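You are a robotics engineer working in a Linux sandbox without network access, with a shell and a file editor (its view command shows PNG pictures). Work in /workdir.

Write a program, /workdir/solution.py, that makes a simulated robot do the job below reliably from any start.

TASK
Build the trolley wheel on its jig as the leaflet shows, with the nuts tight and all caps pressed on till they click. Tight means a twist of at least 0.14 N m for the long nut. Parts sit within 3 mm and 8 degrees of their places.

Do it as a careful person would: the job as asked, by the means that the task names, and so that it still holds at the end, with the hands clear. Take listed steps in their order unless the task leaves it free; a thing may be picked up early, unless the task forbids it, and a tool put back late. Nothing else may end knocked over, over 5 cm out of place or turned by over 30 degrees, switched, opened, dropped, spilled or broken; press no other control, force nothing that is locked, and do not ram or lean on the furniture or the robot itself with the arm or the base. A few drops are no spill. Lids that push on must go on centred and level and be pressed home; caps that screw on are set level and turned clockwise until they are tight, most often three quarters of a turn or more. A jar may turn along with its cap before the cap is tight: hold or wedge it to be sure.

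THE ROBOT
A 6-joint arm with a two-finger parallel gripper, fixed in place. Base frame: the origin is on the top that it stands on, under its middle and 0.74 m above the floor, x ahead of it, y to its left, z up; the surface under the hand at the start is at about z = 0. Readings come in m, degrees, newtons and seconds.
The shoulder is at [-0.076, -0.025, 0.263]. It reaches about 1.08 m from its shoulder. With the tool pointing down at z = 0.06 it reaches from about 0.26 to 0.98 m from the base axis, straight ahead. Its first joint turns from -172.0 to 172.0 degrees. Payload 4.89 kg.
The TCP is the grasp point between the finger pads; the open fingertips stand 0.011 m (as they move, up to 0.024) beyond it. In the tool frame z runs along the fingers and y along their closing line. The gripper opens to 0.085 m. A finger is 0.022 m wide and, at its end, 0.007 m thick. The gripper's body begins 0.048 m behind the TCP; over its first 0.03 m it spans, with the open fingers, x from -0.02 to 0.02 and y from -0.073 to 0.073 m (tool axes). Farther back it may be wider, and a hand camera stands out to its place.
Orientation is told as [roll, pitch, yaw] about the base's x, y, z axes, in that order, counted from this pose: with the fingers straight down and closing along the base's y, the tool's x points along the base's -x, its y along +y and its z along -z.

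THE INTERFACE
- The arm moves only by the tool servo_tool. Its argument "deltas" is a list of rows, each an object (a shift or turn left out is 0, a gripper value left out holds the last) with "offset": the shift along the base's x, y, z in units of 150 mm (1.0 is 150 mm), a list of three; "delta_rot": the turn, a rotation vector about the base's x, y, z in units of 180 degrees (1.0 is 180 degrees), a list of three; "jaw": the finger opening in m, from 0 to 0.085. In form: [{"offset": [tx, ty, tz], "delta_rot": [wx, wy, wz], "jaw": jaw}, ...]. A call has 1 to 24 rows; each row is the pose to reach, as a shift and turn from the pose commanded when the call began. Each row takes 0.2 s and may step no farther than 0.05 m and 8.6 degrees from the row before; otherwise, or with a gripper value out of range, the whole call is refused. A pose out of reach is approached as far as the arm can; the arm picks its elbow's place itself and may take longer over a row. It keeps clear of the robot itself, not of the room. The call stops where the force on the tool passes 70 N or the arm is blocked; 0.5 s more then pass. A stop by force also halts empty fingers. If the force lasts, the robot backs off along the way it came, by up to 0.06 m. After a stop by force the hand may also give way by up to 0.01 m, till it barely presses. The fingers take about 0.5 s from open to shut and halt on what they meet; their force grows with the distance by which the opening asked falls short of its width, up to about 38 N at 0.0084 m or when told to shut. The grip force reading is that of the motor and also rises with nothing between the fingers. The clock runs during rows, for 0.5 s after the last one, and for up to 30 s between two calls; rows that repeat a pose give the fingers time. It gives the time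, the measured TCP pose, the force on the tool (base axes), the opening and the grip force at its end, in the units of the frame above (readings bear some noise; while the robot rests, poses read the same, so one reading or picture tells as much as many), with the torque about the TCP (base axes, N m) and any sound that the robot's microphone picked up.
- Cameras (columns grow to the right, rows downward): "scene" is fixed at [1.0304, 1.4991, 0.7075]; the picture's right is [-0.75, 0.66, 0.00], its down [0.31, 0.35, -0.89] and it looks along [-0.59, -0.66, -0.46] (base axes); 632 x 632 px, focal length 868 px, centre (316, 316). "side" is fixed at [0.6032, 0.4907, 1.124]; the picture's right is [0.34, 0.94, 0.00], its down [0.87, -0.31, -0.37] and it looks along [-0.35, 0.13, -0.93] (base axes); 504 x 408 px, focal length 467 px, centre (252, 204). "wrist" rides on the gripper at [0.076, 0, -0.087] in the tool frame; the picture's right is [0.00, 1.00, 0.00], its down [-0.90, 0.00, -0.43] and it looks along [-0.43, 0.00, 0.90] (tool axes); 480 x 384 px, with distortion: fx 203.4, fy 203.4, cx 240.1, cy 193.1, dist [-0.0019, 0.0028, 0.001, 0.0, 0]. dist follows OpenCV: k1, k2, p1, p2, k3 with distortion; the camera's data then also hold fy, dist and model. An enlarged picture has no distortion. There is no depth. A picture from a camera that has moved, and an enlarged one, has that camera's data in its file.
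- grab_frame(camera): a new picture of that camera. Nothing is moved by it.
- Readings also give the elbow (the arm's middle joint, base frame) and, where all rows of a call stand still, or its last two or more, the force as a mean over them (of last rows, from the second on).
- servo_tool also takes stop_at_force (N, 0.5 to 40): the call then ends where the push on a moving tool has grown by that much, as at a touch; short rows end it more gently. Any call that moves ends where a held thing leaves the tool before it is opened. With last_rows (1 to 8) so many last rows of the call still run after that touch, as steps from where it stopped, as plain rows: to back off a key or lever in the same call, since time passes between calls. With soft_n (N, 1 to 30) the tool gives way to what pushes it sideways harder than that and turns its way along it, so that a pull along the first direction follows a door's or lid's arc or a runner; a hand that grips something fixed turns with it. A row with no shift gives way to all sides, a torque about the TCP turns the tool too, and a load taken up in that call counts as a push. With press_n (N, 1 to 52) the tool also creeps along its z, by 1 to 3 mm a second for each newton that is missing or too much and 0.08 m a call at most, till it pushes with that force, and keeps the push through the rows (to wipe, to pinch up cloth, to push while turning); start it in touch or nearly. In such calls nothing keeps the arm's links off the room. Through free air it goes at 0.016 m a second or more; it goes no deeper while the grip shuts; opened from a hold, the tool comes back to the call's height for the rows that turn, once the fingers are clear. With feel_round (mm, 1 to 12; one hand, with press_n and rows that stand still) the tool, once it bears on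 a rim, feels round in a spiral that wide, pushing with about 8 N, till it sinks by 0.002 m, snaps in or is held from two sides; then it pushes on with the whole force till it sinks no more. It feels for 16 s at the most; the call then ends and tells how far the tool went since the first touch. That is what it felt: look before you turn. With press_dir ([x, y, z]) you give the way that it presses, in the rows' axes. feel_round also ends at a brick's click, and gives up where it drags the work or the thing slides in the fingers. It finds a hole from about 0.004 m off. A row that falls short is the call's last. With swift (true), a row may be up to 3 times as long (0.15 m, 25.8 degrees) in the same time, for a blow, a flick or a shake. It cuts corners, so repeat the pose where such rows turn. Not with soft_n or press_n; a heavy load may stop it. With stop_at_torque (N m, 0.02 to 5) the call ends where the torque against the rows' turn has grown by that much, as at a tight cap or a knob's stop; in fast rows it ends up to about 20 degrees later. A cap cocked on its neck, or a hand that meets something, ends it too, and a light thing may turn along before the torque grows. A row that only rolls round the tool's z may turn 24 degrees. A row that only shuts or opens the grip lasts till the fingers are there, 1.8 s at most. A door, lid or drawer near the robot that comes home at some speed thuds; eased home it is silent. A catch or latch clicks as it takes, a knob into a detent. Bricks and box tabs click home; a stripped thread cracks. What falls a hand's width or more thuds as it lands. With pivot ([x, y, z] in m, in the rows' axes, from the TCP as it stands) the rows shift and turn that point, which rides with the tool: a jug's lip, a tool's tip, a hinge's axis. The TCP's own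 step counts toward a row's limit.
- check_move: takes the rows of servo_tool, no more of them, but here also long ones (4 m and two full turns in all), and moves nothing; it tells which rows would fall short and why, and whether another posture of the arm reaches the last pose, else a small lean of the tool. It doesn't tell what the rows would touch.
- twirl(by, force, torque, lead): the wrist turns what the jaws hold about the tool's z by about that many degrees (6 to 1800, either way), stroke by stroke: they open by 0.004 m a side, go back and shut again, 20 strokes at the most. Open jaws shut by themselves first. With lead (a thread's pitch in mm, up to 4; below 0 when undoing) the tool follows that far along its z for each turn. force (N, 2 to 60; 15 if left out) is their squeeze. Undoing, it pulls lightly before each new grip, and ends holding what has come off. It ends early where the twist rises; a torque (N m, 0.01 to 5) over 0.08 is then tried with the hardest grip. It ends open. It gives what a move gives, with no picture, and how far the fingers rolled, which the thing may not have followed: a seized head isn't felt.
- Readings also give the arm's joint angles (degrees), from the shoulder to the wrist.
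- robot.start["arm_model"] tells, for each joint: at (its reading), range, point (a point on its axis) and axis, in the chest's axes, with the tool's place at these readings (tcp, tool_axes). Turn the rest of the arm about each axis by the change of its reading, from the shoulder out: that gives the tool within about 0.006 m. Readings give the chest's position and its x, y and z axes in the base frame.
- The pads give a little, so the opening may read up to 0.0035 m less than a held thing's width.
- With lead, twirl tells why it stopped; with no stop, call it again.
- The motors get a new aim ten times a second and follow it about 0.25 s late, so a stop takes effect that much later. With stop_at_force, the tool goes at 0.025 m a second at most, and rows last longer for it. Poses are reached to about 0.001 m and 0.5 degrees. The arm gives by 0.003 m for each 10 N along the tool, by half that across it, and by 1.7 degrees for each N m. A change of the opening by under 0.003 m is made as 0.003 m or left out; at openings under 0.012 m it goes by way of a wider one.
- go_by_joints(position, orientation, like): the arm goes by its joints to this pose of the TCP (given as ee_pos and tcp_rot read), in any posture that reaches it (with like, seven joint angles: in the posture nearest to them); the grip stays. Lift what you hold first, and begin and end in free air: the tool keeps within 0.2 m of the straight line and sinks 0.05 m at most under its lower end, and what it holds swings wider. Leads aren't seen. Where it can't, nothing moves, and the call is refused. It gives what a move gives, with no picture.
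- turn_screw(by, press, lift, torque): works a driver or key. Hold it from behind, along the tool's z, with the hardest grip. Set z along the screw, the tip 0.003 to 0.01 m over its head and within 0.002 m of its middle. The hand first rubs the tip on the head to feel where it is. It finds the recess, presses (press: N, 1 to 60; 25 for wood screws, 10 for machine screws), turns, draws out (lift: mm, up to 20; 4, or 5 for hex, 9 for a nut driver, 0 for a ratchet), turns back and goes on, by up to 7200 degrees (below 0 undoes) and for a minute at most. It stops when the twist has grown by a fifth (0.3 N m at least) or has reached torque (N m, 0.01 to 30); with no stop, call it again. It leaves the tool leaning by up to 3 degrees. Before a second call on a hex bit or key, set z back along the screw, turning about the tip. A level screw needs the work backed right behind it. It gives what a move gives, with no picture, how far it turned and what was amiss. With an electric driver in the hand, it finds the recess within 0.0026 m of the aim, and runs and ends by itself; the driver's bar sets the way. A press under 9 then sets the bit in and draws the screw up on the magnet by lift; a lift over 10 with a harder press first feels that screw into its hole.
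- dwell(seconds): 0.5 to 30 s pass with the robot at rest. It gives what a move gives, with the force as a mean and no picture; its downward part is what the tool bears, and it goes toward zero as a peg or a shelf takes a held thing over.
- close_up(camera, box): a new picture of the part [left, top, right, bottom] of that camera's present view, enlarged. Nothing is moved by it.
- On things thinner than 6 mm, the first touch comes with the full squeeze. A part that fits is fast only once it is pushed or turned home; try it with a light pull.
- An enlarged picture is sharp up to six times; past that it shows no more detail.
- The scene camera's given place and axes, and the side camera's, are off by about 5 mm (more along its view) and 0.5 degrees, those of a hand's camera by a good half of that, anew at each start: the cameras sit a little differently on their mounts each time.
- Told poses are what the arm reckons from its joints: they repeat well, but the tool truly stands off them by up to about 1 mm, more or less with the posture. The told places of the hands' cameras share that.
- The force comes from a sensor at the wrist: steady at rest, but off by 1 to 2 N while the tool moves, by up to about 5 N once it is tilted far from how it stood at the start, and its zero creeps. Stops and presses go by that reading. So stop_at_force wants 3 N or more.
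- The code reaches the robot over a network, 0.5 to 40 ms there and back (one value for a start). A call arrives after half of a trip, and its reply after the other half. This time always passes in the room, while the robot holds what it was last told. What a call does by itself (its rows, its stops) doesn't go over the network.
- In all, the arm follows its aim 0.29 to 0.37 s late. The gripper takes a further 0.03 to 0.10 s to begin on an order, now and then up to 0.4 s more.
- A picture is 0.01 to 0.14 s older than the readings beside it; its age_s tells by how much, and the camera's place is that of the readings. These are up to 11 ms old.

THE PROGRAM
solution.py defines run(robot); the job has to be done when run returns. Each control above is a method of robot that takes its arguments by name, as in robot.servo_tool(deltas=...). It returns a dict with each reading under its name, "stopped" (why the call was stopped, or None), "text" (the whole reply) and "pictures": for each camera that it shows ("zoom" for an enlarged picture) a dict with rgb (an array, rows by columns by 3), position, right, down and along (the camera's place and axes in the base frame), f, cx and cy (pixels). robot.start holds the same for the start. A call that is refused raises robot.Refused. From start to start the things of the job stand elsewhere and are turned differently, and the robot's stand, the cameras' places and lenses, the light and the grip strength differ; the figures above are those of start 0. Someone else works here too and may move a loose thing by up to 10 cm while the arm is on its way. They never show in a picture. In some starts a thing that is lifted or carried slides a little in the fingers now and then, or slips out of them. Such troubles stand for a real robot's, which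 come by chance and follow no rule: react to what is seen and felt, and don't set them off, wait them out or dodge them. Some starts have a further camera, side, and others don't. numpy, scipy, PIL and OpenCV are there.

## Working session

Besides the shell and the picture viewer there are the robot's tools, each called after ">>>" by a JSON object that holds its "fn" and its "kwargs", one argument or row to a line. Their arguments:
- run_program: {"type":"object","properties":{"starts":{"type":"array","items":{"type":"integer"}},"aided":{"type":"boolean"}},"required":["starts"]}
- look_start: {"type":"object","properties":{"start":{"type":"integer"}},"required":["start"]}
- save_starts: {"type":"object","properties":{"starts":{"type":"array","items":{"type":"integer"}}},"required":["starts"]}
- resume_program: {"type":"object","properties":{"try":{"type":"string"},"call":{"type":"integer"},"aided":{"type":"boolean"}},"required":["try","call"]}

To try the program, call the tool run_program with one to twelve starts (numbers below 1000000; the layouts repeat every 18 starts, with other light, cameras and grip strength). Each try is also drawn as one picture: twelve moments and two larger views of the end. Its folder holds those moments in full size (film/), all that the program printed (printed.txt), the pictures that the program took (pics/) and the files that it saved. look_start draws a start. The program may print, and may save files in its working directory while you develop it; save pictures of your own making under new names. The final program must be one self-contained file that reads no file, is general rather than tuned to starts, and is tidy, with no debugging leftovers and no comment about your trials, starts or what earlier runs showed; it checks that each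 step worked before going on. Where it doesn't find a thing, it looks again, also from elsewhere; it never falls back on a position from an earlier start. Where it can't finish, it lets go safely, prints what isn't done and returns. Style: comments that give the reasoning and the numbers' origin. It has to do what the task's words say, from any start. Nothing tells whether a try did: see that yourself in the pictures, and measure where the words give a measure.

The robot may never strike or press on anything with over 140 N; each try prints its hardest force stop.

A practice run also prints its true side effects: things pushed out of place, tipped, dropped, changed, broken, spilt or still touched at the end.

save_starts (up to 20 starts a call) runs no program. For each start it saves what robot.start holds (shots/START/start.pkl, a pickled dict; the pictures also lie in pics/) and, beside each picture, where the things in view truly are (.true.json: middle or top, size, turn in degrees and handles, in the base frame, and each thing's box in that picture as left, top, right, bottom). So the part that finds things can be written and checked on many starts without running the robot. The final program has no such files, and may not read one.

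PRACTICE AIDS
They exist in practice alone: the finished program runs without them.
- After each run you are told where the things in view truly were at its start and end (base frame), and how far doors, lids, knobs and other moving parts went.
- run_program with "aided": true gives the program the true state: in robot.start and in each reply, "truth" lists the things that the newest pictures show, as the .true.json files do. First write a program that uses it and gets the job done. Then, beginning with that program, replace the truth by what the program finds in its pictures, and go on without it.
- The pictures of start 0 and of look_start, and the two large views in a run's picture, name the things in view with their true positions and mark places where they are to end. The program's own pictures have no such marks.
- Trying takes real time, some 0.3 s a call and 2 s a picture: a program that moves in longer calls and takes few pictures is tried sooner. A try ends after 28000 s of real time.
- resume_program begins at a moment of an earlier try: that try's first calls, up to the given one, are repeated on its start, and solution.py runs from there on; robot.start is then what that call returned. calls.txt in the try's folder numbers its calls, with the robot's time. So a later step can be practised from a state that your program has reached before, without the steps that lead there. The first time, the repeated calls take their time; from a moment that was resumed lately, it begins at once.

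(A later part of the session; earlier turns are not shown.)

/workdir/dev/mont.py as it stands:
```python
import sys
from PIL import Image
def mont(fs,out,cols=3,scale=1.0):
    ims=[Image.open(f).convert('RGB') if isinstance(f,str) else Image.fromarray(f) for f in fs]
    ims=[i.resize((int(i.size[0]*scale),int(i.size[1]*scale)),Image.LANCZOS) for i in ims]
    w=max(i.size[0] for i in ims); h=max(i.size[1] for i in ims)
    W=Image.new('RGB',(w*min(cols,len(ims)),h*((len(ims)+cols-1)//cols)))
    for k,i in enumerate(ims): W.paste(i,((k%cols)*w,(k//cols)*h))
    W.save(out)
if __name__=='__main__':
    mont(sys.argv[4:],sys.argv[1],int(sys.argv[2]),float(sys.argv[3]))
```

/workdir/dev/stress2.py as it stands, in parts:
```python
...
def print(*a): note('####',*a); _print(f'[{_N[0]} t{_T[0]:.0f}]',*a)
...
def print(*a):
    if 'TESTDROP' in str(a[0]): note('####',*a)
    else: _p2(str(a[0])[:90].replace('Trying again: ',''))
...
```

>>> {"fn": "run_program", "kwargs": {
  "starts": [75,76,77,78,79,80,81,82,83,84,85,86]
}}

```text
start 75: the program ran to its end; ended at 2588 s after 1419 calls; force stops 0; side effects: none; picture: runs/057_start75/film.png
truly, at the start (base frame, m): 
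truly, at the end (base frame, m): studded hub middle [0.2, 0.45, 0.077], turned 0.0 degrees; sealed bearing middle [0.2, 0.45, 0.056], turned -56.0 degrees; sealed bearing middle [0.2, 0.45, 0.082], turned -85.0 degrees; spacer tube middle [0.2, 0.45, 0.069], turned -33.0 degrees; rim half middle [0.2, 0.451, 0.058], turned 90.0 degrees; rim half middle [0.2, 0.451, 0.076], turned -90.0 degrees; solid tyre middle [0.201, 0.451, 0.067], turned 126.0 degrees; flat washer middle [0.169, 0.482, 0.071], turned -141.0 degrees; flat washer middle [0.169, 0.419, 0.071], turned 101.0 degrees; flat washer middle [0.231, 0.482, 0.071], turned 49.0 degrees; flat washer middle [0.231, 0.419, 0.071], turned 108.0 degrees; long nut middle [0.231, 0.482, 0.085], turned -4.0 degrees; stud cap middle [0.08, 0.77, 0.009], turned 45.0 degrees; long nut middle [0.231, 0.419, 0.085], turned -7.0 degrees; stud cap middle [0.168, 0.419, 0.108], turned 160.0 degrees; long nut middle [0.169, 0.482, 0.085], turned -12.0 degrees
Trying again: the stud cap didn't click.
Trying again: the stud cap didn't click.
Trying again: the stud cap didn't click.
Trying again: the stud cap didn't click.
Trying again: the stud cap didn't click.
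Trying again: the stud cap didn't click.
Trying again: the stud cap didn't click.
Trying again: the stud cap didn't click.
Trying again: the stud cap didn't click.
Trying again: the stud cap didn't click.
Trying again: the stud cap didn't click.
Trying again: the stud cap didn't click.
Stopped: the stud cap couldn't be mounted. Not mounted: stud cap, stud cap, stud cap, hub cap.

start 76: the program ran to its end; ended at 2755 s after 1571 calls; force stops 0; side effects: none; picture: runs/057_start76/film.png
truly, at the start (base frame, m): 
truly, at the end (base frame, m): studded hub middle [0.2, 0.5, 0.077], turned 90.0 degrees; sealed bearing middle [0.2, 0.5, 0.082], turned 26.0 degrees; sealed bearing middle [0.2, 0.5, 0.056], turned 8.0 degrees; spacer tube middle [0.2, 0.5, 0.069], turned -41.0 degrees; rim half middle [0.2, 0.499, 0.058], turned 90.0 degrees; rim half middle [0.2, 0.499, 0.076], turned -90.0 degrees; solid tyre middle [0.2, 0.499, 0.067], turned 120.0 degrees; flat washer middle [0.231, 0.469, 0.071], turned -16.0 degrees; flat washer middle [0.169, 0.532, 0.071], turned 129.0 degrees; flat washer middle [0.17, 0.469, 0.071], turned 40.0 degrees; flat washer middle [0.232, 0.531, 0.071], turned 16.0 degrees; long nut middle [0.232, 0.531, 0.085], turned -8.0 degrees; stud cap middle [0.169, 0.469, 0.107], turned -49.0 degrees; long nut middle [0.169, 0.531, 0.085], turned -12.0 degrees; stud cap middle [0.232, 0.531, 0.107], turned 159.0 degrees; long nut middle [0.232, 0.469, 0.085], turned -7.0 degrees
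Trying again: the fingers shut to 0.0156 m, not on the washer.
Trying again: the fingers shut to 0.0180 m, not on the washer.

start 77: the program ran to its end; ended at 3092 s after 1799 calls; force stops 0; side effects: none; picture: runs/057_start77/film.png
truly, at the start (base frame, m): 
truly, at the end (base frame, m): studded hub middle [0.2, 0.5, 0.077], turned 90.0 degrees; sealed bearing middle [0.2, 0.5, 0.056], turned 112.0 degrees; sealed bearing middle [0.2, 0.5, 0.082], turned -59.0 degrees; spacer tube middle [0.2, 0.5, 0.069], turned 115.0 degrees; rim half middle [0.2, 0.5, 0.058], turned 90.0 degrees; rim half middle [0.2, 0.501, 0.076], turned -90.0 degrees; solid tyre middle [0.199, 0.5, 0.067], turned 150.0 degrees; flat washer middle [0.169, 0.532, 0.071], turned 40.0 degrees; flat washer middle [0.17, 0.47, 0.071], turned 109.0 degrees; flat washer middle [0.231, 0.532, 0.071], turned -130.0 degrees; flat washer middle [0.231, 0.469, 0.071], turned 0.0 degrees; long nut middle [0.231, 0.532, 0.085], turned -6.0 degrees; stud cap middle [0.231, 0.532, 0.108], turned -11.0 degrees; long nut middle [0.169, 0.469, 0.085], turned -2.0 degrees; stud cap middle [0.169, 0.531, 0.107], turned 88.0 degrees; long nut middle [0.231, 0.47, 0.085], turned -12.0 degrees
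Trying again: the hub slipped out of the fingers.
Trying again: the washer slipped out of the fingers.
Trying again: the long nut slipped out of the fingers.
Trying again: the stud cap didn't click.
Trying again: the stud cap didn't click.
Trying again: the stud cap didn't click.
Trying again: the stud cap didn't click.
Trying again: the stud cap didn't click.
Trying again: the stud cap didn't click.

start 78: the program ran to its end; ended at 2501 s after 1397 calls; force stops 0; side effects: none; picture: runs/057_start78/film.png
truly, at the start (base frame, m): 
truly, at the end (base frame, m): studded hub middle [0.2, 0.5, 0.077], turned 180.0 degrees; sealed bearing middle [0.2, 0.5, 0.056], turned 109.0 degrees; sealed bearing middle [0.2, 0.5, 0.082], turned -13.0 degrees; spacer tube middle [0.2, 0.5, 0.069], turned -3.0 degrees; rim half middle [0.2, 0.499, 0.058], turned 90.0 degrees; rim half middle [0.2, 0.5, 0.076], turned 90.0 degrees; solid tyre middle [0.2, 0.499, 0.067], turned 115.0 degrees; flat washer middle [0.232, 0.469, 0.071], turned -50.0 degrees; flat washer middle [0.17, 0.532, 0.071], turned 156.0 degrees; flat washer middle [0.169, 0.469, 0.071], turned 39.0 degrees; flat washer middle [0.231, 0.531, 0.071], turned 71.0 degrees; long nut middle [0.169, 0.531, 0.085], turned -6.0 degrees; stud cap middle [0.169, 0.469, 0.107], turned -21.0 degrees; long nut middle [0.231, 0.469, 0.085], turned -2.0 degrees; stud cap middle [0.232, 0.531, 0.107], turned 115.0 degrees; long nut middle [0.169, 0.469, 0.085], turned -7.0 degrees

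start 79: the program ran to its end; ended at 2412 s after 1342 calls; force stops 0; side effects: none; picture: runs/057_start79/film.png
truly, at the start (base frame, m): studded hub middle [0.097, 0.606, 0.031], turned 168.0 degrees; sealed bearing middle [0.082, 0.458, 0.004], turned 37.0 degrees; sealed bearing middle [0.347, 0.583, 0.004], turned -163.0 degrees; spacer tube middle [0.395, 0.354, 0.009], turned 157.0 degrees; rim half middle [0.128, 0.915, 0.009], turned 101.0 degrees; rim half middle [0.336, 0.933, 0.009], turned 116.0 degrees; solid tyre middle [0.119, 0.233, 0.025], turned 91.0 degrees; flat washer middle [0.367, 0.653, 0.019], turned 90.0 degrees; flat washer middle [0.319, 0.653, 0.019], turned 90.0 degrees; flat washer middle [0.271, 0.653, 0.019], turned 90.0 degrees; flat washer middle [0.223, 0.653, 0.019], turned 90.0 degrees; long nut middle [0.339, 0.786, 0.009], turned -83.0 degrees; stud cap middle [0.147, 0.717, 0.009], turned -82.0 degrees; long nut middle [0.317, 0.349, 0.009], turned -19.0 degrees; stud cap middle [0.276, 0.577, 0.009], turned -153.0 degrees; long nut middle [0.345, 0.453, 0.009], turned -91.0 degrees
truly, at the end (base frame, m): studded hub middle [0.2, 0.501, 0.077], turned 179.0 degrees; sealed bearing middle [0.2, 0.5, 0.056], turned 28.0 degrees; sealed bearing middle [0.2, 0.5, 0.082], turned -154.0 degrees; spacer tube middle [0.2, 0.5, 0.069], turned -171.0 degrees; rim half middle [0.2, 0.5, 0.058], turned 90.0 degrees; rim half middle [0.2, 0.501, 0.076], turned 90.0 degrees; solid tyre middle [0.2, 0.501, 0.067], turned 102.0 degrees; flat washer middle [0.169, 0.533, 0.071], turned 39.0 degrees; flat washer middle [0.169, 0.47, 0.071], turned 129.0 degrees; flat washer middle [0.232, 0.532,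 0.071], turned 50.0 degrees; flat washer middle [0.231, 0.47, 0.071], turned -162.0 degrees; long nut middle [0.169, 0.532, 0.085], turned -7.0 degrees; stud cap middle [0.169, 0.47, 0.107], turned -80.0 degrees; long nut middle [0.169, 0.47, 0.085], turned -7.0 degrees; stud cap middle [0.231, 0.469, 0.107], turned 179.0 degrees; long nut middle [0.231, 0.531, 0.085], turned -12.0 degrees
Trying again: the bearing has moved.

start 80: the program ran to its end; ended at 2613 s after 1469 calls; force stops 0; side effects: none; picture: runs/057_start80/film.png
truly, at the start (base frame, m): studded hub middle [0.084, 0.704, 0.031], turned 97.0 degrees; sealed bearing middle [0.203, 0.602, 0.004], turned 133.0 degrees; sealed bearing middle [0.043, 0.505, 0.004], turned -158.0 degrees; spacer tube middle [0.322, 0.501, 0.009], turned -166.0 degrees; rim half middle [0.055, 0.892, 0.009], turned 103.0 degrees; rim half middle [0.278, 0.924, 0.009], turned 165.0 degrees; solid tyre middle [0.243, 0.211, 0.025], turned 84.0 degrees; flat washer middle [0.367, 0.653, 0.019], turned 90.0 degrees; flat washer middle [0.319, 0.653, 0.019], turned 90.0 degrees; flat washer middle [0.271, 0.653, 0.019], turned 90.0 degrees; flat washer middle [0.223, 0.653, 0.019], turned 90.0 degrees; long nut middle [0.308, 0.725, 0.017], turned 97.0 degrees; stud cap middle [0.35, 0.361, 0.009], turned -46.0 degrees; long nut middle [0.163, 0.386, 0.009], turned -57.0 degrees; stud cap middle [0.297, 0.558, 0.009], turned -80.0 degrees; long nut middle [0.037, 0.574, 0.009], turned 153.0 degrees
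truly, at the end (base frame, m): studded hub middle [0.2, 0.5, 0.077], turned 90.0 degrees; sealed bearing middle [0.2, 0.5, 0.057], turned 141.0 degrees; sealed bearing middle [0.2, 0.5, 0.083], turned 178.0 degrees; spacer tube middle [0.2, 0.5, 0.07], turned -160.0 degrees; rim half middle [0.199, 0.5, 0.058], turned 90.0 degrees; rim half middle [0.2, 0.499, 0.076], turned 180.0 degrees; solid tyre middle [0.199, 0.5, 0.067], turned 125.0 degrees; flat washer middle [0.169, 0.531, 0.071], turned -93.0 degrees; flat washer middle [0.168, 0.468, 0.071], turned 3.0 degrees; flat washer middle [0.231, 0.532, 0.071], turned 49.0 degrees; flat washer middle [0.231, 0.469, 0.071], turned 147.0 degrees; long nut middle [0.169, 0.531, 0.085], turned -8.0 degrees; stud cap middle [0.168, 0.469, 0.107], turned -16.0 degrees; long nut middle [0.231, 0.469, 0.085], turned -10.0 degrees; stud cap middle [0.231, 0.469, 0.107], turned -95.0 degrees; long nut middle [0.231, 0.531, 0.085], turned -13.0 degrees
Trying again: the long nut has moved.

start 81: the program ran to its end; ended at 2757 s after 1508 calls; force stops 0; side effects: none; picture: runs/057_start81/film.png
truly, at the start (base frame, m): studded hub middle [0.101, 0.705, 0.031], turned 101.0 degrees; sealed bearing middle [0.384, 0.522, 0.004], turned -55.0 degrees; sealed bearing middle [0.238, 0.403, 0.004], turned -179.0 degrees; spacer tube middle [0.087, 0.44, 0.009], turned 31.0 degrees; rim half middle [0.111, 0.886, 0.009], turned 102.0 degrees; rim half middle [0.354, 0.877, 0.009], turned -142.0 degrees; solid tyre middle [0.138, 0.252, 0.025], turned 88.0 degrees; flat washer middle [0.367, 0.653, 0.019], turned 90.0 degrees; flat washer middle [0.319, 0.653, 0.019], turned 90.0 degrees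; flat washer middle [0.271, 0.653, 0.019], turned 90.0 degrees; flat washer middle [0.223, 0.653, 0.019], turned 90.0 degrees; long nut middle [0.133, 0.611, 0.009], turned -46.0 degrees; stud cap middle [0.305, 0.48, 0.009], turned 91.0 degrees; long nut middle [0.305, 0.531, 0.009], turned -44.0 degrees; stud cap middle [0.305, 0.575, 0.009], turned -149.0 degrees; long nut middle [0.385, 0.336, 0.009], turned 18.0 degrees
truly, at the end (base frame, m): studded hub middle [0.2, 0.5, 0.077], turned 90.0 degrees; sealed bearing middle [0.2, 0.5, 0.082], turned -73.0 degrees; sealed bearing middle [0.2, 0.5, 0.056], turned -170.0 degrees; spacer tube middle [0.2, 0.5, 0.069], turned 17.0 degrees; rim half middle [0.2, 0.499, 0.058], turned 90.0 degrees; rim half middle [0.2, 0.5, 0.076], turned -180.0 degrees; solid tyre middle [0.2, 0.5, 0.067], turned 98.0 degrees; flat washer middle [0.169, 0.531, 0.071], turned 140.0 degrees; flat washer middle [0.169, 0.468, 0.071], turned 40.0 degrees; flat washer middle [0.231, 0.531, 0.071], turned 49.0 degrees; flat washer middle [0.231, 0.468, 0.071], turned 155.0 degrees; long nut middle [0.169, 0.469, 0.085], turned -4.0 degrees; stud cap middle [0.231, 0.469, 0.107], turned 91.0 degrees; long nut middle [0.231, 0.469, 0.085], turned -6.0 degrees; stud cap middle [0.231, 0.531, 0.107], turned -150.0 degrees; long nut middle [0.169, 0.531, 0.085], turned -13.0 degrees
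Trying again: the bearing didn't go down the pin.

start 82: the program ran to its end; ended at 2563 s after 1393 calls; force stops 1, the hardest at 70 N; side effects: none; picture: runs/057_start82/film.png
truly, at the start (base frame, m): studded hub middle [0.092, 0.696, 0.031], turned -8.0 degrees; sealed bearing middle [0.363, 0.584, 0.004], turned -87.0 degrees; sealed bearing middle [0.072, 0.395, 0.004], turned 158.0 degrees; spacer tube middle [0.409, 0.392, 0.009], turned -164.0 degrees; rim half middle [0.08, 0.91, 0.009], turned 119.0 degrees; rim half middle [0.322, 0.946, 0.009], turned 33.0 degrees; solid tyre middle [0.286, 0.174, 0.025], turned 85.0 degrees; flat washer middle [0.367, 0.653, 0.019], turned 90.0 degrees; flat washer middle [0.319, 0.653, 0.019], turned 90.0 degrees; flat washer middle [0.271, 0.653, 0.019], turned 90.0 degrees; flat washer middle [0.223, 0.653, 0.019], turned 90.0 degrees; long nut middle [0.134, 0.589, 0.009], turned 58.0 degrees; stud cap middle [0.281, 0.385, 0.009], turned 105.0 degrees; long nut middle [0.316, 0.538, 0.009], turned 125.0 degrees; stud cap middle [0.192, 0.405, 0.009], turned 29.0 degrees; long nut middle [0.091, 0.547, 0.009], turned 69.0 degrees
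truly, at the end (base frame, m): studded hub middle [0.2, 0.5, 0.077], turned 0.0 degrees; sealed bearing middle [0.2, 0.5, 0.082], turned -45.0 degrees; sealed bearing middle [0.2, 0.5, 0.056], turned 150.0 degrees; spacer tube middle [0.2, 0.5, 0.069], turned -135.0 degrees; rim half middle [0.2, 0.5, 0.058], turned 90.0 degrees; rim half middle [0.199, 0.5, 0.076], turned -1.0 degrees; solid tyre middle [0.199, 0.501, 0.067], turned 134.0 degrees; flat washer middle [0.169, 0.531, 0.071], turned 40.0 degrees; flat washer middle [0.168, 0.47, 0.071], turned 106.0 degrees; flat washer middle [0.231, 0.532, 0.071], turned 50.0 degrees; flat washer middle [0.23, 0.469, 0.071], turned 151.0 degrees; long nut middle [0.231, 0.531, 0.085], turned -13.0 degrees; stud cap middle [0.231, 0.531, 0.107], turned 77.0 degrees; long nut middle [0.169, 0.532, 0.085], turned -6.0 degrees; stud cap middle [0.231, 0.469, 0.107], turned 27.0 degrees; long nut middle [0.231, 0.469, 0.085], turned -7.0 degrees

start 83: the program ran to its end; ended at 2447 s after 1331 calls; force stops 0; side effects: none; picture: runs/057_start83/film.png
truly, at the start (base frame, m): 
truly, at the end (base frame, m): studded hub middle [0.2, 0.5, 0.077], turned 89.0 degrees; sealed bearing middle [0.2, 0.5, 0.082], turned -61.0 degrees; sealed bearing middle [0.2, 0.5, 0.056], turned 8.0 degrees; spacer tube middle [0.2, 0.5, 0.069], turned -20.0 degrees; rim half middle [0.2, 0.5, 0.058], turned 90.0 degrees; rim half middle [0.2, 0.501, 0.076], turned -1.0 degrees; solid tyre middle [0.2, 0.5, 0.067], turned 73.0 degrees; flat washer middle [0.23, 0.468, 0.071], turned 152.0 degrees; flat washer middle [0.169, 0.532, 0.071], turned 153.0 degrees; flat washer middle [0.168, 0.469,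 0.071], turned 39.0 degrees; flat washer middle [0.232, 0.531, 0.071], turned 72.0 degrees; long nut middle [0.23, 0.469, 0.085], turned -6.0 degrees; stud cap middle [0.168, 0.469, 0.107], turned -71.0 degrees; long nut middle [0.231, 0.531, 0.085], turned -12.0 degrees; stud cap middle [0.231, 0.531, 0.107], turned 94.0 degrees; long nut middle [0.168, 0.469, 0.085], turned -9.0 degrees

start 84: the program ran to its end; ended at 5417 s after 2507 calls; force stops 0; side effects: none; picture: runs/057_start84/film.png
truly, at the start (base frame, m): 
truly, at the end (base frame, m): studded hub middle [0.1, 0.5, 0.077], turned 90.0 degrees; sealed bearing middle [0.1, 0.5, 0.056], turned 12.0 degrees; sealed bearing middle [0.1, 0.5, 0.082], turned 169.0 degrees; spacer tube middle [0.1, 0.5, 0.069], turned 139.0 degrees; rim half middle [0.099, 0.499, 0.058], turned 90.0 degrees; rim half middle [0.179, 0.739, 0.017], turned 90.0 degrees; solid tyre middle [0.099, 0.499, 0.067], turned 105.0 degrees; flat washer middle [0.267, 0.653, 0.019], turned 90.0 degrees; flat washer middle [0.219, 0.653, 0.019], turned 90.0 degrees; flat washer middle [0.171, 0.653, 0.019], turned 90.0 degrees; flat washer middle [0.07, 0.85, 0.002], turned 105.0 degrees; long nut middle [0.06, 0.78, 0.009], turned -107.0 degrees; stud cap middle [0.281, 0.443, 0.009], turned -92.0 degrees; long nut middle [-0.05, 0.82, 0.009], turned 130.0 degrees; stud cap middle [0.039, 0.72, 0.009], turned -51.0 degrees; long nut middle [-0.079, 0.579, 0.009], turned -101.0 degrees
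Trying again: the upper rim half slipped out of the fingers.
Trying again: the upper rim half slipped out of the fingers.
Trying again: no upper rim half is to be seen.
Trying again: no upper rim half is to be seen.
Trying again: no upper rim half is to be seen.
Trying again: no upper rim half is to be seen.
Trying again: no upper rim half is to be seen.
Trying again: no upper rim half is to be seen.
Trying again: the upper rim half isn't where it was.
Trying again: no upper rim half is to be seen.
Trying again: no upper rim half is to be seen.
Trying again: no upper rim half is to be seen.
Stopped: the upper rim half couldn't be mounted. Not mounted: upper rim half, washer, washer, washer, washer, long nut, long nut, long nut, long nut, stud cap, stud cap, stud cap, stud cap, hub cap.

start 85: the program ran to its end; ended at 2751 s after 1523 calls; force stops 0; side effects: none; picture: runs/057_start85/film.png
truly, at the start (base frame, m): 
truly, at the end (base frame, m): studded hub middle [0.2, 0.5, 0.077], turned -179.0 degrees; sealed bearing middle [0.2, 0.5, 0.082], turned 74.0 degrees; sealed bearing middle [0.2, 0.5, 0.056], turned -15.0 degrees; spacer tube middle [0.2, 0.5, 0.069], turned 55.0 degrees; rim half middle [0.2, 0.5, 0.058], turned 91.0 degrees; rim half middle [0.2, 0.501, 0.076], turned 0.0 degrees; solid tyre middle [0.2, 0.501, 0.067], turned 118.0 degrees; flat washer middle [0.169, 0.469, 0.071], turned 129.0 degrees; flat washer middle [0.23, 0.533, 0.071], turned 50.0 degrees; flat washer middle [0.231, 0.47, 0.071], turned 156.0 degrees; flat washer middle [0.168, 0.531, 0.071], turned 62.0 degrees; long nut middle [0.169, 0.469, 0.085], turned -6.0 degrees; stud cap middle [0.168, 0.531, 0.107], turned -153.0 degrees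; long nut middle [0.168, 0.531, 0.085], turned -3.0 degrees; stud cap middle [0.231, 0.47, 0.107], turned -99.0 degrees; long nut middle [0.231, 0.532, 0.085], turned -10.0 degrees
Trying again: the spacer has moved.

start 86: the program ran to its end; ended at 2555 s after 1424 calls; force stops 0; side effects: none; picture: runs/057_start86/film.png
truly, at the start (base frame, m): 
truly, at the end (base frame, m): studded hub middle [0.2, 0.501, 0.077], turned 90.0 degrees; sealed bearing middle [0.2, 0.5, 0.082], turned 26.0 degrees; sealed bearing middle [0.2, 0.5, 0.056], turned -82.0 degrees; spacer tube middle [0.2, 0.5, 0.069], turned 78.0 degrees; rim half middle [0.199, 0.501, 0.058], turned 90.0 degrees; rim half middle [0.2, 0.5, 0.076], turned -180.0 degrees; solid tyre middle [0.2, 0.501, 0.067], turned 122.0 degrees; flat washer middle [0.168, 0.47, 0.071], turned 72.0 degrees; flat washer middle [0.232, 0.532, 0.071], turned 89.0 degrees; flat washer middle [0.23, 0.47, 0.071], turned 117.0 degrees; flat washer middle [0.169, 0.532, 0.071], turned 4.0 degrees; long nut middle [0.169, 0.532, 0.085], turned -5.0 degrees; stud cap middle [0.231, 0.532, 0.107], turned 41.0 degrees; long nut middle [0.231, 0.469, 0.085], turned -130.0 degrees; stud cap middle [0.169, 0.47, 0.107], turned -128.0 degrees; long nut middle [0.169, 0.47, 0.085], turned -6.0 degrees
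Trying again: the bearing has moved.
```

```bash
cd /workdir && ls runs/057_start75 && head -3 runs/057_start75/calls.txt | cut -c1-400; grep -n -i "snap\|click\|heard" runs/057_start75/calls.txt | tail -20 | cut -c1-250; tail -150 runs/057_start75/calls.txt | head -60 | cut -c1-200
```

```text
calls.txt
film
film.png
pics
printed.txt
solution.py
1 0.0 s grab_frame
2 1.3 s servo_tool
3 1.3 s grab_frame
1270 2387.1 s close_up
1271 2387.1 s check_move
1272 2392.3 s servo_tool
1273 2392.4 s close_up
1274 2392.9 s check_move
1275 2395.4 s servo_tool
1276 2396.7 s servo_tool
1277 2397.9 s servo_tool
1278 2399.4 s servo_tool
1279 2400.7 s servo_tool
1280 2401.9 s servo_tool
1281 2403.2 s servo_tool
1282 2404.5 s servo_tool
1283 2405.8 s servo_tool
1284 2406.8 s servo_tool
1285 2408.1 s servo_tool
1286 2408.2 s check_move
1287 2411.1 s servo_tool
1288 2411.1 s close_up
1289 2411.2 s check_move
1290 2416.6 s servo_tool
1291 2417.9 s servo_tool
1292 2417.9 s close_up
1293 2418.5 s check_move
1294 2420.9 s servo_tool
1295 2422.2 s servo_tool
1296 2423.9 s servo_tool
1297 2425.2 s servo_tool
1298 2426.4 s servo_tool
1299 2427.7 s servo_tool
1300 2428.9 s servo_tool
1301 2430.1 s servo_tool
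1302 2431.2 s servo_tool
1303 2432.5 s servo_tool
1304 2432.6 s check_move
1305 2435.7 s servo_tool
1306 2435.7 s close_up
1307 2435.7 s check_move
1308 2441.0 s servo_tool
1309 2441.0 s close_up
1310 2441.5 s check_move
1311 2444.0 s servo_tool
1312 2445.2 s servo_tool
1313 2446.5 s servo_tool
1314 2447.7 s servo_tool
1315 2449.0 s servo_tool
1316 2450.5 s servo_tool
1317 2451.8 s servo_tool
1318 2453.0 s servo_tool
1319 2454.3 s servo_tool
1320 2455.5 s servo_tool
1321 2456.8 s servo_tool
1322 2457.8 s servo_tool
1323 2459.1 s servo_tool
1324 2459.2 s check_move
1325 2461.9 s servo_tool
1326 2461.9 s close_up
1327 2461.9 s check_move
1328 2467.4 s servo_tool
1329 2467.4 s close_up
```

View /workdir/runs/057_start84/film.png

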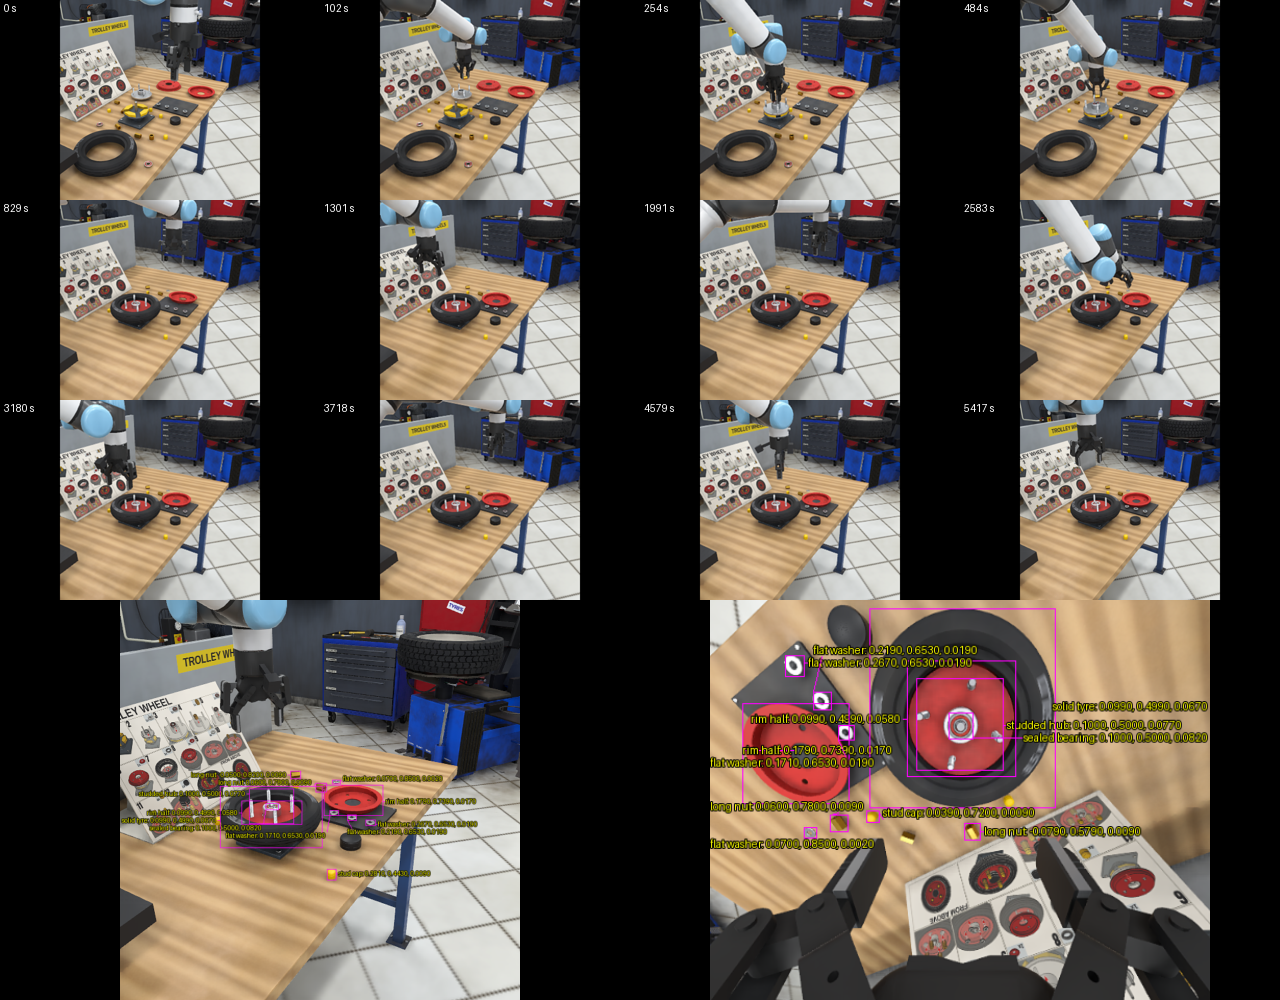

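```bash
cd /workdir && for r in runs/049_* runs/042_*; do echo $r $(sed -n '/=== step 15/,$p' $r/trace.txt | grep "press touch" | awk '{printf "%s/%s%s ", $3,$5,($6?"*":"")}'); done; grep -n -B8 -A2 "snap" runs/049_start35/moves.txt | tail -42 | cut -c1-190
```

```text
runs/049_start33 115.8/114.3* 115.9/114.4* 116.0/114.4* 115.7/114.5* 102.6/101.5*
runs/049_start34 116.1/114.6* 116.0/114.6* 116.1/114.4* 116.0/114.5* 103.0/101.7*
runs/049_start35 116.0/114.6* 116.2/114.8* 116.2/114.4* 116.1/114.6* 103.0/101.7*
runs/049_start36 115.7/114.0* 115.4/113.8* 115.4/114.0* 115.4/114.0* 102.3/101.2*
runs/049_start37
runs/049_start38 116.2/114.7* 116.3/114.6* 116.2/114.5* 116.2/114.6* 103.2/101.9*
runs/049_start39 116.1/114.7* 116.0/114.5* 116.2/114.7* 116.0/114.8* 102.9/101.8*
runs/049_start40 115.7/114.3* 115.6/114.4* 115.8/114.0* 115.6/114.3* 102.5/101.4*
runs/049_start41 116.0/114.4* 115.6/114.1* 115.8/114.2* 115.8/114.4* 102.8/101.3*
runs/049_start42 115.9/114.4* 115.9/114.5* 115.9/114.5* 115.9/114.5* 102.8/101.7*
runs/049_start43 116.2/114.7* 116.1/114.8* 116.1/114.7* 115.6/114.4 103.0/102.0*
runs/049_start44 116.3/114.7* 116.1/114.7* 116.2/115.0* 116.2/114.7* 103.1/101.9*
runs/042_start18 115.3/113.8* 115.3/113.8* 115.4/113.8* 115.2/114.1* 102.2/100.8*
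runs/042_start19 115.8/114.2* 115.0/114.1 115.6/114.2* 115.7/114.2* 102.6/101.3*
runs/042_start20 116.1/114.4* 116.1/114.7* 116.1/114.6* 116.2/114.7* 102.5/101.5
runs/042_start21 116.2/114.5* 115.9/114.6* 116.0/114.7* 116.0/114.6* 103.0/101.6*
runs/042_start22
runs/042_start23 115.9/114.1* 115.9/114.5* 115.7/114.4* 115.9/114.5* 102.7/101.5*
runs/042_start25 116.2/114.6* 115.9/114.3* 116.1/114.5* 115.3/114.2 103.0/101.8*
runs/042_start28 115.9/114.3* 115.7/114.3* 115.7/114.2* 115.9/114.2* 102.7/101.5*
runs/042_start29 116.3/114.7* 116.3/114.6* 116.3/114.7* 116.2/114.8* 103.3/101.7*
runs/042_start30 115.8/114.2* 115.8/114.3* 115.6/114.1* 115.8/114.1* 102.7/101.4*
runs/042_start31 115.9/114.4* 116.0/114.4* 115.7/114.5* 115.8/114.3*
runs/042_start32 115.6/114.3* 115.9/114.2* 115.5/114.4* 115.8/114.3* 102.6/101.4*
```

```bash
cd /workdir && python3 - <<'E'
for r in (75,77,78):
    L=[l.split() for l in open(f'runs/057_start{r}/calls.txt')]
    last=max(i for i,l in enumerate(L) if l[3]=='twirl')
    s=''
    for i,l in enumerate(L[last:],last):
        if i%50==0: s+=f'\n{i+1:5d} '
        s+={'servo_tool':'s','close_up':'C','check_move':'k'}.get(l[3],l[3][0].upper())
    print(r,s)
E
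ls runs/057_start75/pics | tail -8; nproc; cat dev/res.sh dev/goon.py dev/r72.py | head -80
```

```text
75 TsCksCkssCssssssssssssCksCksC
 1051 CssssssssssksCksCCssssssssssssssksCksCCssssssssssk
 1101 sCksCCssssssksCksCCksCksCksCssssssssCksCCssssssssk
 1151 sCkssCkssssssssCksCksCksCssssCksCCssssssssksCksCks
 1201 sssssssssksCkssCksssssssssssssksCksCksssssssssssss
 1251 ksCkssCksssssssssksCksCksssssssssssksCkssCksssssss
 1301 sssksCksCksssssssssssssksCksCksssssssssssssksCkssC
 1351 kssssssssssksCksCksssssssssssssksCkssCkssssssssssk
 1401 sCksCksssssssssssss
77 TsCksCkssCssssssssCksCkssCCsssssssssssksCksCC
 1351 sssssssssssksCkssCCssssssssksCksCCssssssksCkssCCks
 1401 CksCksCssssssssCksCCsssssssksCkssCksssssssssssssks
 1451 CkssCksssssssssssssksCkssCksssssssssksCkssCkssssss
 1501 sssssssksCkssCksssssssssssssksCkssCkssssssssssksCk
 1551 ssCkssssssssCksCkssCksCssssCksCCssssssssksCkssCkss
 1601 ssssssCksCksCkssCssssCkkkkkkkkkkkkkkkkkkssCssssksC
 1651 ksCksCssssssssCksCssssksCksCksCsssssssCksCCsssssks
 1701 CkssCksssssssCksCksCksCsssssssCksCCssssssssksCkssC
 1751 ksssssCkssCksCksCssssCksCCssssksCkssCksssssssssCs
78 TsCksCkssCssssssCks
 1101 CksCCsssssssssssssksCksCCssssssssssssksCksCCssssss
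 1151 sksCksCCssssssssssksCksCCksCksCksCsssssCksCCssssss
 1201 ssksCkssCksssssCksCksCksCsssssssCkssCCssssssssksCk
 1251 sCksssssssCksCksCksCssssssssCksCCssssssksCksCkssss
 1301 sssssssCksCksCksCssssssssCkssCCsssssssssksCkssCkss
 1351 sssCksCksCksCssssssssCksCCssssksCkssCksssssssCs
986_zoom.json
986_zoom.png
989_zoom.json
989_zoom.png
992_zoom.json
992_zoom.png
999_zoom.json
999_zoom.png
2
#!/bin/bash
# dev/res.sh <run> <state name> <script>: a solution.py that goes on from a saved state
cd /workdir; cat src/*.py dev/hooks.py dev/full.py > solution.py
python3 - "$1" "$2" >> solution.py <<'P'
import sys,base64
print("import base64\nSTATE=pickle.loads(base64.b64decode(%r))"%base64.b64encode(open(f'/workdir/runs/{sys.argv[1]}/state{sys.argv[2]}.pkl','rb').read()))
print("FIRST=%s"%(sys.argv[2] if sys.argv[2].isdigit() else 0))
P
cat dev/$3.py >> solution.py; echo 'def run(robot): guarded(test,restore(robot,STATE))' >> solution.py; python3 -m py_compile solution.py
grep "=== step $2 " runs/$1/trace.txt; tail -1 runs/$1/calls.txt
def test(job): job.done=FIRST; job.build()
from lib import *
import json,os
R='/workdir/runs/051_start72'
def pic(n):
    f=glob.glob(f'{R}/pics/{n:03d}_*.json')[0]; d=json.load(open(f)); d['rgb']=cv2.imread(f[:-4]+'png')[...,::-1].copy(); return d
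CAM=None
def cam():
    d=json.load(open(f'{R}/pics/000_wrist.json')); d['rgb']=None
    return View(d,None,0,np.zeros(6)).told
C=np.eye(4); C[:3,3]=0.076,0,-0.087; C[:3,:3]=Rotation.from_matrix(np.c_[[0,1,0],[-.9,0,-.43],[-.43,0,.9]]).as_matrix()
def vw(n,m):
    v=View(pic(n),np.eye(4),0.085,m); v.tool=v.told@inverse(C); return v
```

```bash
cd /workdir && tail -22 runs/049_start35/moves.txt | cut -c1-200; grep "press touch" runs/049_start35/trace.txt | tail -2; cat dev/hooks.py | head -120
```

```text
[283] 2470.2 #1343 servo n=1 [] jaw=None p=[80.6, 701.1, 58.4] r=[0.3, 0.0, 29.3] F=[0.2, 0.0, -0.7] M=[0.0, 0.04, -0.01] w=0.0593 
[283] 2472.1 #1344 servo n=6 ['stop_at_force'] jaw=None p=[80.5, 701.6, 29.1] r=[-0.2, -0.2, 29.3] F=[0.2, 0.0, 0.4] M=[-0.02, 0.04, 0.0] w=0.0593 
[283] 2473.8 #1345 servo n=1 [] jaw=0.037899999999999996 p=[80.6, 701.6, 29.0] r=[-0.4, 0.2, 29.3] F=[0.5, -0.1, 0.3] M=[0.0, 0.08, -0.03] w=0.0473 
[283] 2475.6 #1346 servo n=5 [] jaw=None p=[80.3, 701.5, 57.3] r=[-0.4, 0.2, 29.3] F=[0.0, 0.0, -0.7] M=[-0.02, 0.02, -0.04] w=0.0473 
[284] 2480.3 #1349 servo n=19 [] jaw=None p=[200.9, 500.5, 129.4] r=[-0.6, 0.5, -0.7] F=[0.2, 0.3, -0.1] M=[-0.06, 0.05, 0.0] w=0.0473 
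[286] 2481.3 #1352 servo n=1 [] jaw=None p=[200.7, 500.7, 129.7] r=[-0.5, 0.5, -0.7] F=[-0.1, 0.3, 0.0] M=[-0.05, 0.0, 0.0] w=0.0473 
[286] 2482.6 #1353 servo n=3 [] jaw=None p=[200.7, 500.7, 129.6] r=[-0.2, 0.3, -0.7] F=[-0.2, -0.1, -0.8] M=[-0.01, -0.02, -0.03] w=0.0473 
[286] 2483.9 #1354 servo n=3 [] jaw=None p=[200.7, 500.8, 129.3] r=[-0.2, 0.2, -0.7] F=[-0.1, 0.0, -0.4] M=[-0.01, -0.01, -0.02] w=0.0473 
[286] 2485.2 #1355 servo n=3 [] jaw=None p=[200.6, 500.6, 128.9] r=[-0.6, 0.5, -0.7] F=[0.6, 0.1, -0.4] M=[-0.03, 0.11, -0.01] w=0.0473 
[286] 2486.5 #1356 servo n=3 [] jaw=None p=[201.8, 500.1, 128.9] r=[-0.3, 0.4, -0.7] F=[0.1, -0.1, -0.4] M=[0.01, 0.03, -0.03] w=0.0473 
[286] 2489.0 #1357 servo n=8 ['stop_at_force'] jaw=None p=[200.3, 500.5, 108.2] r=[-0.2, 0.2, -0.7] F=[-0.7, -0.3, 1.1] M=[0.03, -0.09, -0.02] w=0.0473 stopped in row 8: the force on the tool changed 
[286] 2490.8 #1358 servo n=1 [] jaw=0.0533 p=[200.3, 500.5, 108.1] r=[-0.2, 0.2, -0.7] F=[-0.5, -0.2, 0.4] M=[0.01, -0.05, -0.01] w=0.0536 
[286] 2492.1 #1359 servo n=3 [] jaw=None p=[200.2, 500.2, 143.2] r=[-0.2, 0.3, -0.7] F=[0.0, 0.4, -0.4] M=[-0.07, 0.02, -0.02] w=0.0536 
[286] 2494.8 #1361 servo n=9 [] jaw=0.085 p=[250.6, 500.0, 193.6] r=[-0.2, 0.3, -0.2] F=[-0.3, 0.0, -0.5] M=[-0.03, -0.01, -0.02] w=0.0853 
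[286] 2500.3 #1364 servo n=24 [] jaw=0.085 p=[202.3, 500.6, 193.5] r=[0.0, 0.0, 143.6] F=[0.5, -0.2, -0.4] M=[0.03, 0.08, -0.03] w=0.0853 
[286] 2501.6 #1365 servo n=3 [] jaw=0.085 p=[200.4, 500.7, 193.5] r=[0.0, 0.0, 150.1] F=[0.2, 0.3, -0.6] M=[-0.05, 0.05, -0.02] w=0.0853 
[288] 2505.2 #1368 servo n=6 [] jaw=0.0 p=[200.3, 500.6, 141.3] r=[0.0, 0.0, 150.1] F=[-0.4, 0.3, 0.2] M=[-0.05, -0.04, 0.0] w=0.0 
[288] 2506.9 #1369 servo n=5 ['stop_at_force'] jaw=None p=[200.4, 501.1, 127.1] r=[0.0, 0.0, 150.1] F=[-0.7, 0.3, 1.1] M=[-0.08, -0.06, 0.01] w=0.0 stopped in row 5: the force on the tool changed by a
[288] 2508.2 #1370 servo n=3 [] jaw=None p=[200.4, 501.2, 126.9] r=[0.0, 0.1, 150.2] F=[-2.5, -3.3, 14.8] M=[-0.15, 0.0, 0.01] w=0.0 
[288] 2509.5 #1371 servo n=3 [] jaw=None p=[199.9, 500.5, 125.8] r=[-0.1, 0.1, 150.2] F=[-3.6, -5.8, 28.1] M=[-0.23, 0.02, 0.01] w=0.0 
[288] 2510.6 #1372 servo n=2 [] jaw=None p=[199.8, 500.3, 150.4] r=[0.0, 0.0, 150.1] F=[-0.2, -0.2, -0.5] M=[0.02, -0.01, -0.03] w=0.0 
[289] 2511.9 #1374 servo n=3 [] jaw=None p=[199.7, 500.0, 250.0] r=[-0.1, 0.0, 150.1] F=[0.4, 0.4, -0.3] M=[-0.07, 0.08, -0.03] w=0.0 
   press touch 116.1 level 114.6 snap
   press touch 103.0 level 101.7 snap


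# ================= DEV HOOKS (not in the final file)
import pickle, os, time
_LOG=[]; _N=[0]; _CAM={}
def _pack(v): return dict(rgb=v.rgb,f=v.f,cx=v.centre[0]+.5,cy=v.centre[1]+.5,position=v.told[:3,3],right=v.told[:3,0],down=v.told[:3,1],along=v.told[:3,2])
def _save(im,tag):
    cv2.putText(im,f'{_N[0]} {tag}',(4,14),0,0.5,(0,0,0),3); cv2.putText(im,f'{_N[0]} {tag}',(4,14),0,0.5,(255,255,255),1)
    cv2.imwrite(f'v{_N[0]:03d}.jpg',im[...,::-1]); _N[0]+=1
def show(view,shape=None,pose=None,tag='',others=()):
    im=view.rgb.copy()
    if pose is not None:
        _,px,_=view.visible_edges(shape,pose,others)
        for u,v in px: cv2.circle(im,(int(round(u*16)),int(round(v*16))),8,(0,255,0),-1,cv2.LINE_AA,4)
    _save(im,tag)
def fmt(p): return 'None' if p is None else f'{np.round(p[:3,3]*1e3,1).tolist()} yaw {yaw_of(p):.1f} tilt {tilt_of(p):.1f}'
def keep(v,tag,**k): _LOG.append(dict(tag=tag,pic=_pack(v),tool=v.tool,w=v.opening,**k)); return v
def side(robot,P,half,cam='scene',tag=''):
    p=robot.grab_frame(camera=cam)['pictures'][cam] if cam not in _CAM else _CAM[cam]
    _CAM[cam]=p
    c=np.array([p['right'],p['down'],p['along']])@(np.array(P)-p['position']); u,v=p['cx']+p['f']*c[0]/c[2],p['cy']+p['f']*c[1]/c[2]; h=max(p['f']*half/c[2],20)
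    H,W=p['rgb'].shape[:2]; u=np.clip(u,h,W-h); v=np.clip(v,h,H-h)
    im=robot.close_up(camera=cam,box=[float(u-h),float(v-h),float(u+h),float(v+h)])['pictures']['zoom']['rgb']
    _save(cv2.resize(im,(int(384*im.shape[1]/im.shape[0]),384),interpolation=cv2.INTER_AREA),tag)
TRACE=[1]
_LAST={}
def note(*a):
    with open('trace.txt','a') as f: f.write(' '.join(map(str,a))+'\n')
def trace(tag,views,shape,pose,match,others=(),fits=None,guess=None):
    if tag!='scan':
        with open('log.pkl','ab') as f: pickle.dump(dict(n=_N[0],tag=tag,shape=shape.name,pose=pose,match=match,guess=guess,others=[(s.name,p) for s,p in others],views=[dict(_pack(v),rgb=cv2.imencode('.png',v.rgb)[1],tool=v.tool,w=v.opening,pose=v.pose) for v in views]),f)
    extra=''; _LAST.update(match=match,n=_N[0])
    if fits:
        best={}
        for p,m,s in fits:
            if p is not None:
                k=s.name[:6]+('-L' if tilt_of(p)>45 else ''); best[k]=max(best.get(k,0),m)
        extra=' '.join(f'{k}:{m:.2f}' for k,m in best.items())
    note(f'  [{_N[0]}] {tag} {shape.name} {fmt(pose)} m={match:.2f} {extra} t={time.process_time():.0f}')
    if TRACE[0]:
        for v in views: show(v,shape,pose,f'{tag} {shape.name} {match:.2f}',others)
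```

```bash
cd /workdir && ls runs/057_start75/pics | grep -E "^1[1-4][0-9][0-9].*png" | tr '\n' ' '; P=runs/057_start75/pics; python3 dev/mont.py tmp/a.png 3 1 $P/1140_zoom.png $P/1152_zoom.png $P/1156_zoom.png $P/1194_zoom.png $P/1197_zoom.png $P/1405_zoom.png
```

```text
1112_zoom.png 1115_zoom.png 1118_zoom.png 1119_zoom.png 1132_zoom.png 1135_zoom.png 1136_zoom.png 1153_zoom.png 1156_zoom.png 1157_zoom.png 1170_zoom.png 1173_zoom.png 1174_zoom.png 1184_zoom.png 1187_zoom.png 1188_zoom.png 1191_zoom.png 1194_zoom.png 1197_zoom.png 1206_zoom.png 1209_zoom.png 1210_zoom.png 1221_zoom.png 1225_zoom.png 1235_zoom.png 1238_zoom.png 1241_zoom.png 1244_zoom.png 1249_zoom.png 1252_zoom.png 1253_zoom.png 1264_zoom.png 1268_zoom.png 1282_zoom.png 1286_zoom.png 1303_zoom.png 1306_zoom.png 1323_zoom.png 1327_zoom.png 1340_zoom.png 1343_zoom.png 1358_zoom.png 1363_zoom.png 1377_zoom.png 1380_zoom.png 1397_zoom.png 1400_zoom.png 1417_zoom.png 1421_zoom.png 1435_zoom.png 1438_zoom.png 1455_zoom.png 1460_zoom.png 1474_zoom.png 1477_zoom.png Traceback (most recent call last):
  File "/workdir/dev/mont.py", line 11, in <module>
    mont(sys.argv[4:],sys.argv[1],int(sys.argv[2]),float(sys.argv[3]))
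    ~~~~^^^^^^^^^^^^^^^^^^^^^^^^^^^^^^^^^^^^^^^^^^^^^^^^^^^^^^^^^^^^^^
  File "/workdir/dev/mont.py", line 4, in mont
    ims=[Image.open(f).convert('RGB') if isinstance(f,str) else Image.fromarray(f) for f in fs]
         ~~~~~~~~~~^^^
    fp = builtins.open(filename, "rb")
FileNotFoundError: [Errno 2] No such file or directory: 'runs/057_start75/pics/1140_zoom.png'
```

View /workdir/tmp/a.png

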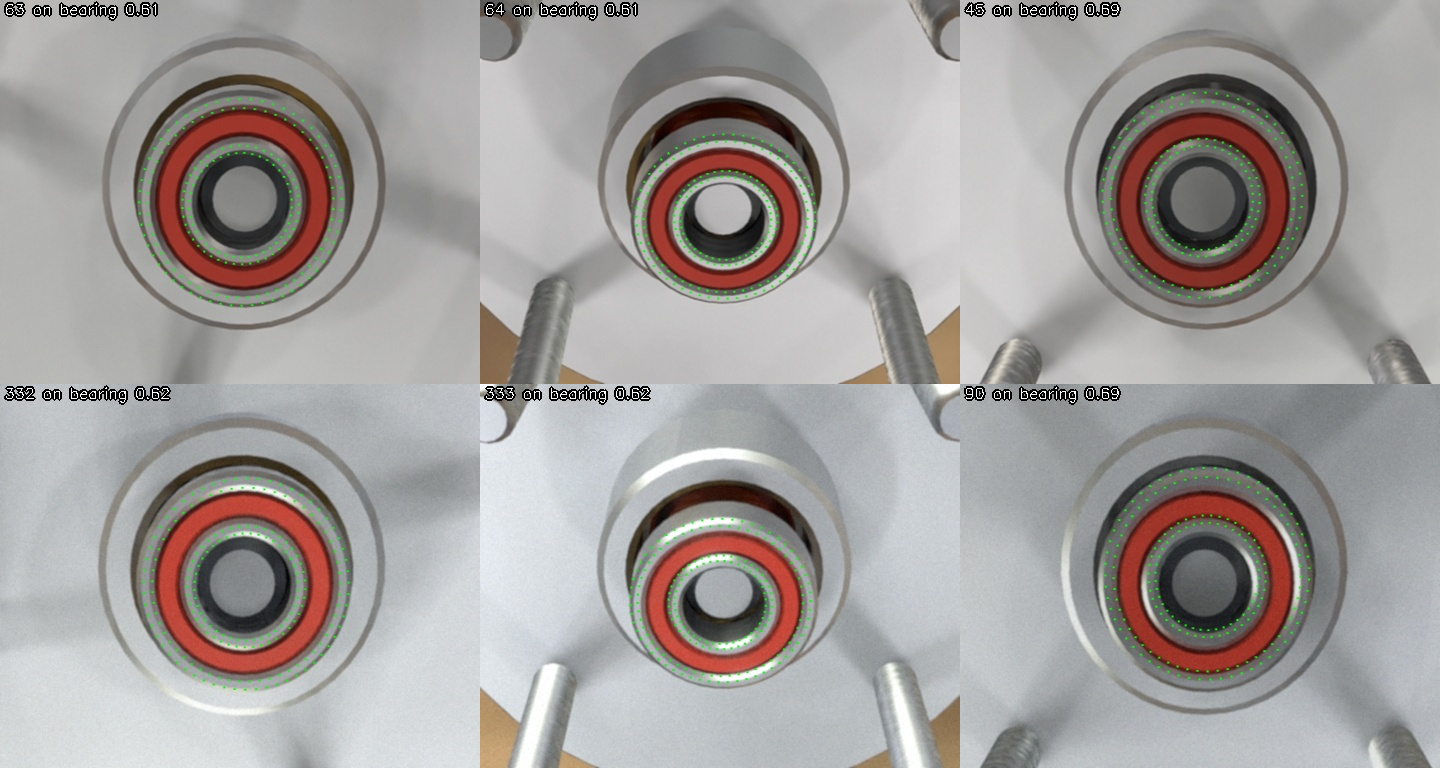

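```bash
cd /workdir && P=runs/057_start75/pics; python3 dev/mont.py tmp/a.png 4 0.8 $P/1184_zoom.png $P/1187_zoom.png $P/1252_zoom.png $P/1253_zoom.png $P/1264_zoom.png $P/1268_zoom.png $P/1282_zoom.png $P/1286_zoom.png $P/1455_zoom.png $P/1460_zoom.png $P/1474_zoom.png $P/1477_zoom.png; cat dev/full.py | head -70
```

```text
_run=run; _mount=Job.mount; _call=Arm.call; _CALLS=[0]; _T=[0]; _JOB=[None]
class _Counting:
    def __init__(s,r): s._r=r
    def __getattr__(s,n):
        v=getattr(s._r,n)
        if n in('start','Refused') or not callable(v): return v
        def f(**k):
            _CALLS[0]+=1; r=v(**k)
            if n=='check_move' and 'would fall short' in r:
                with open('moves.txt','a') as o: o.write(f'[{_N[0]}] check {r["text"][:300]}\n')
            return r
        return f
def _c(self,control,**k):
    r=_call(self,control,**k); _T[0]=r['clock']
    with open('moves.txt','a') as f: f.write(f"[{_N[0]}] {r['clock']:.1f} #{_CALLS[0]} {control[:5]} n={len(k.get('deltas',()))} {[x for x in k if x!='deltas']} jaw={k.get('deltas',[{}])[0].get('jaw')} p={np.round(np.array(r['ee_pos'])*1e3,1).tolist()} r={r['tcp_rot']} F={r['wrist_force']} M={r['moment']} w={r['grip_width']} {(r.get('stopped') or '')[:60]}\n")
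    if r.get('stopped') and 'stop_at_force' not in k: note('   !!',control,r['stopped'][:150])
    if r.get('heard'): note('   heard',r['heard'])
    return r
Arm.call=_c
_SH={s.name:s for s in (JIG,RACK,STAND,LEAFLET,*HOLDS)}
def _dump(job,name):
    b=job.bench; pk=lambda L:[(t.shape.name,t.pose) for t in L]
    pickle.dump(dict(mount=job.arm.mount,jig=b.jig,frame=b.frame,front=b.front,wood=b.wood,fixed=pk(b.fixed),built=pk(b.built),loose=pk(b.loose),wheel=job.wheel,axis=job.arm.axis),open(name,'wb'))
def restore(robot,d):
    if 'arm_model' not in robot.start: robot.start['arm_model']={'point':[list(d['axis']-robot.start['chest position'][:2])]}
    arm=Arm(_Counting(robot)); arm.mount=d['mount']; b=Bench.__new__(Bench); b.arm=arm; b.tried=[]; b.refuted=[]
    for k in('jig','frame','front','wood'): setattr(b,k,d[k])
    for k in('fixed','built','loose'): setattr(b,k,[Thing(_SH[n],p) for n,p in d[k]])
    job=Job.__new__(Job); job.arm,job.bench,job.hands,job.wheel=arm,b,Hands(b),d['wheel']; _JOB[0]=job
    return job
def _m(self,i):
    _JOB[0]=self; _dump(self,f'state{i}.pkl')
    note(f'=== step {i} {STEPS[i][0].name} clock {_T[0]:.0f} call {_CALLS[0]}'); _mount(self,i)
Job.mount=_m
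_print=print
def print(*a): note('####',*a); _print(f'[{_N[0]} t{_T[0]:.0f}]',*a)
def guarded(f,*a):
    import traceback
    try: f(*a); print('finished')
    except Exception: note(traceback.format_exc()); print(traceback.format_exc()[-260:])
    if _JOB[0]: _dump(_JOB[0],'state_end.pkl')
def run(robot): guarded(_run,_Counting(robot))
```

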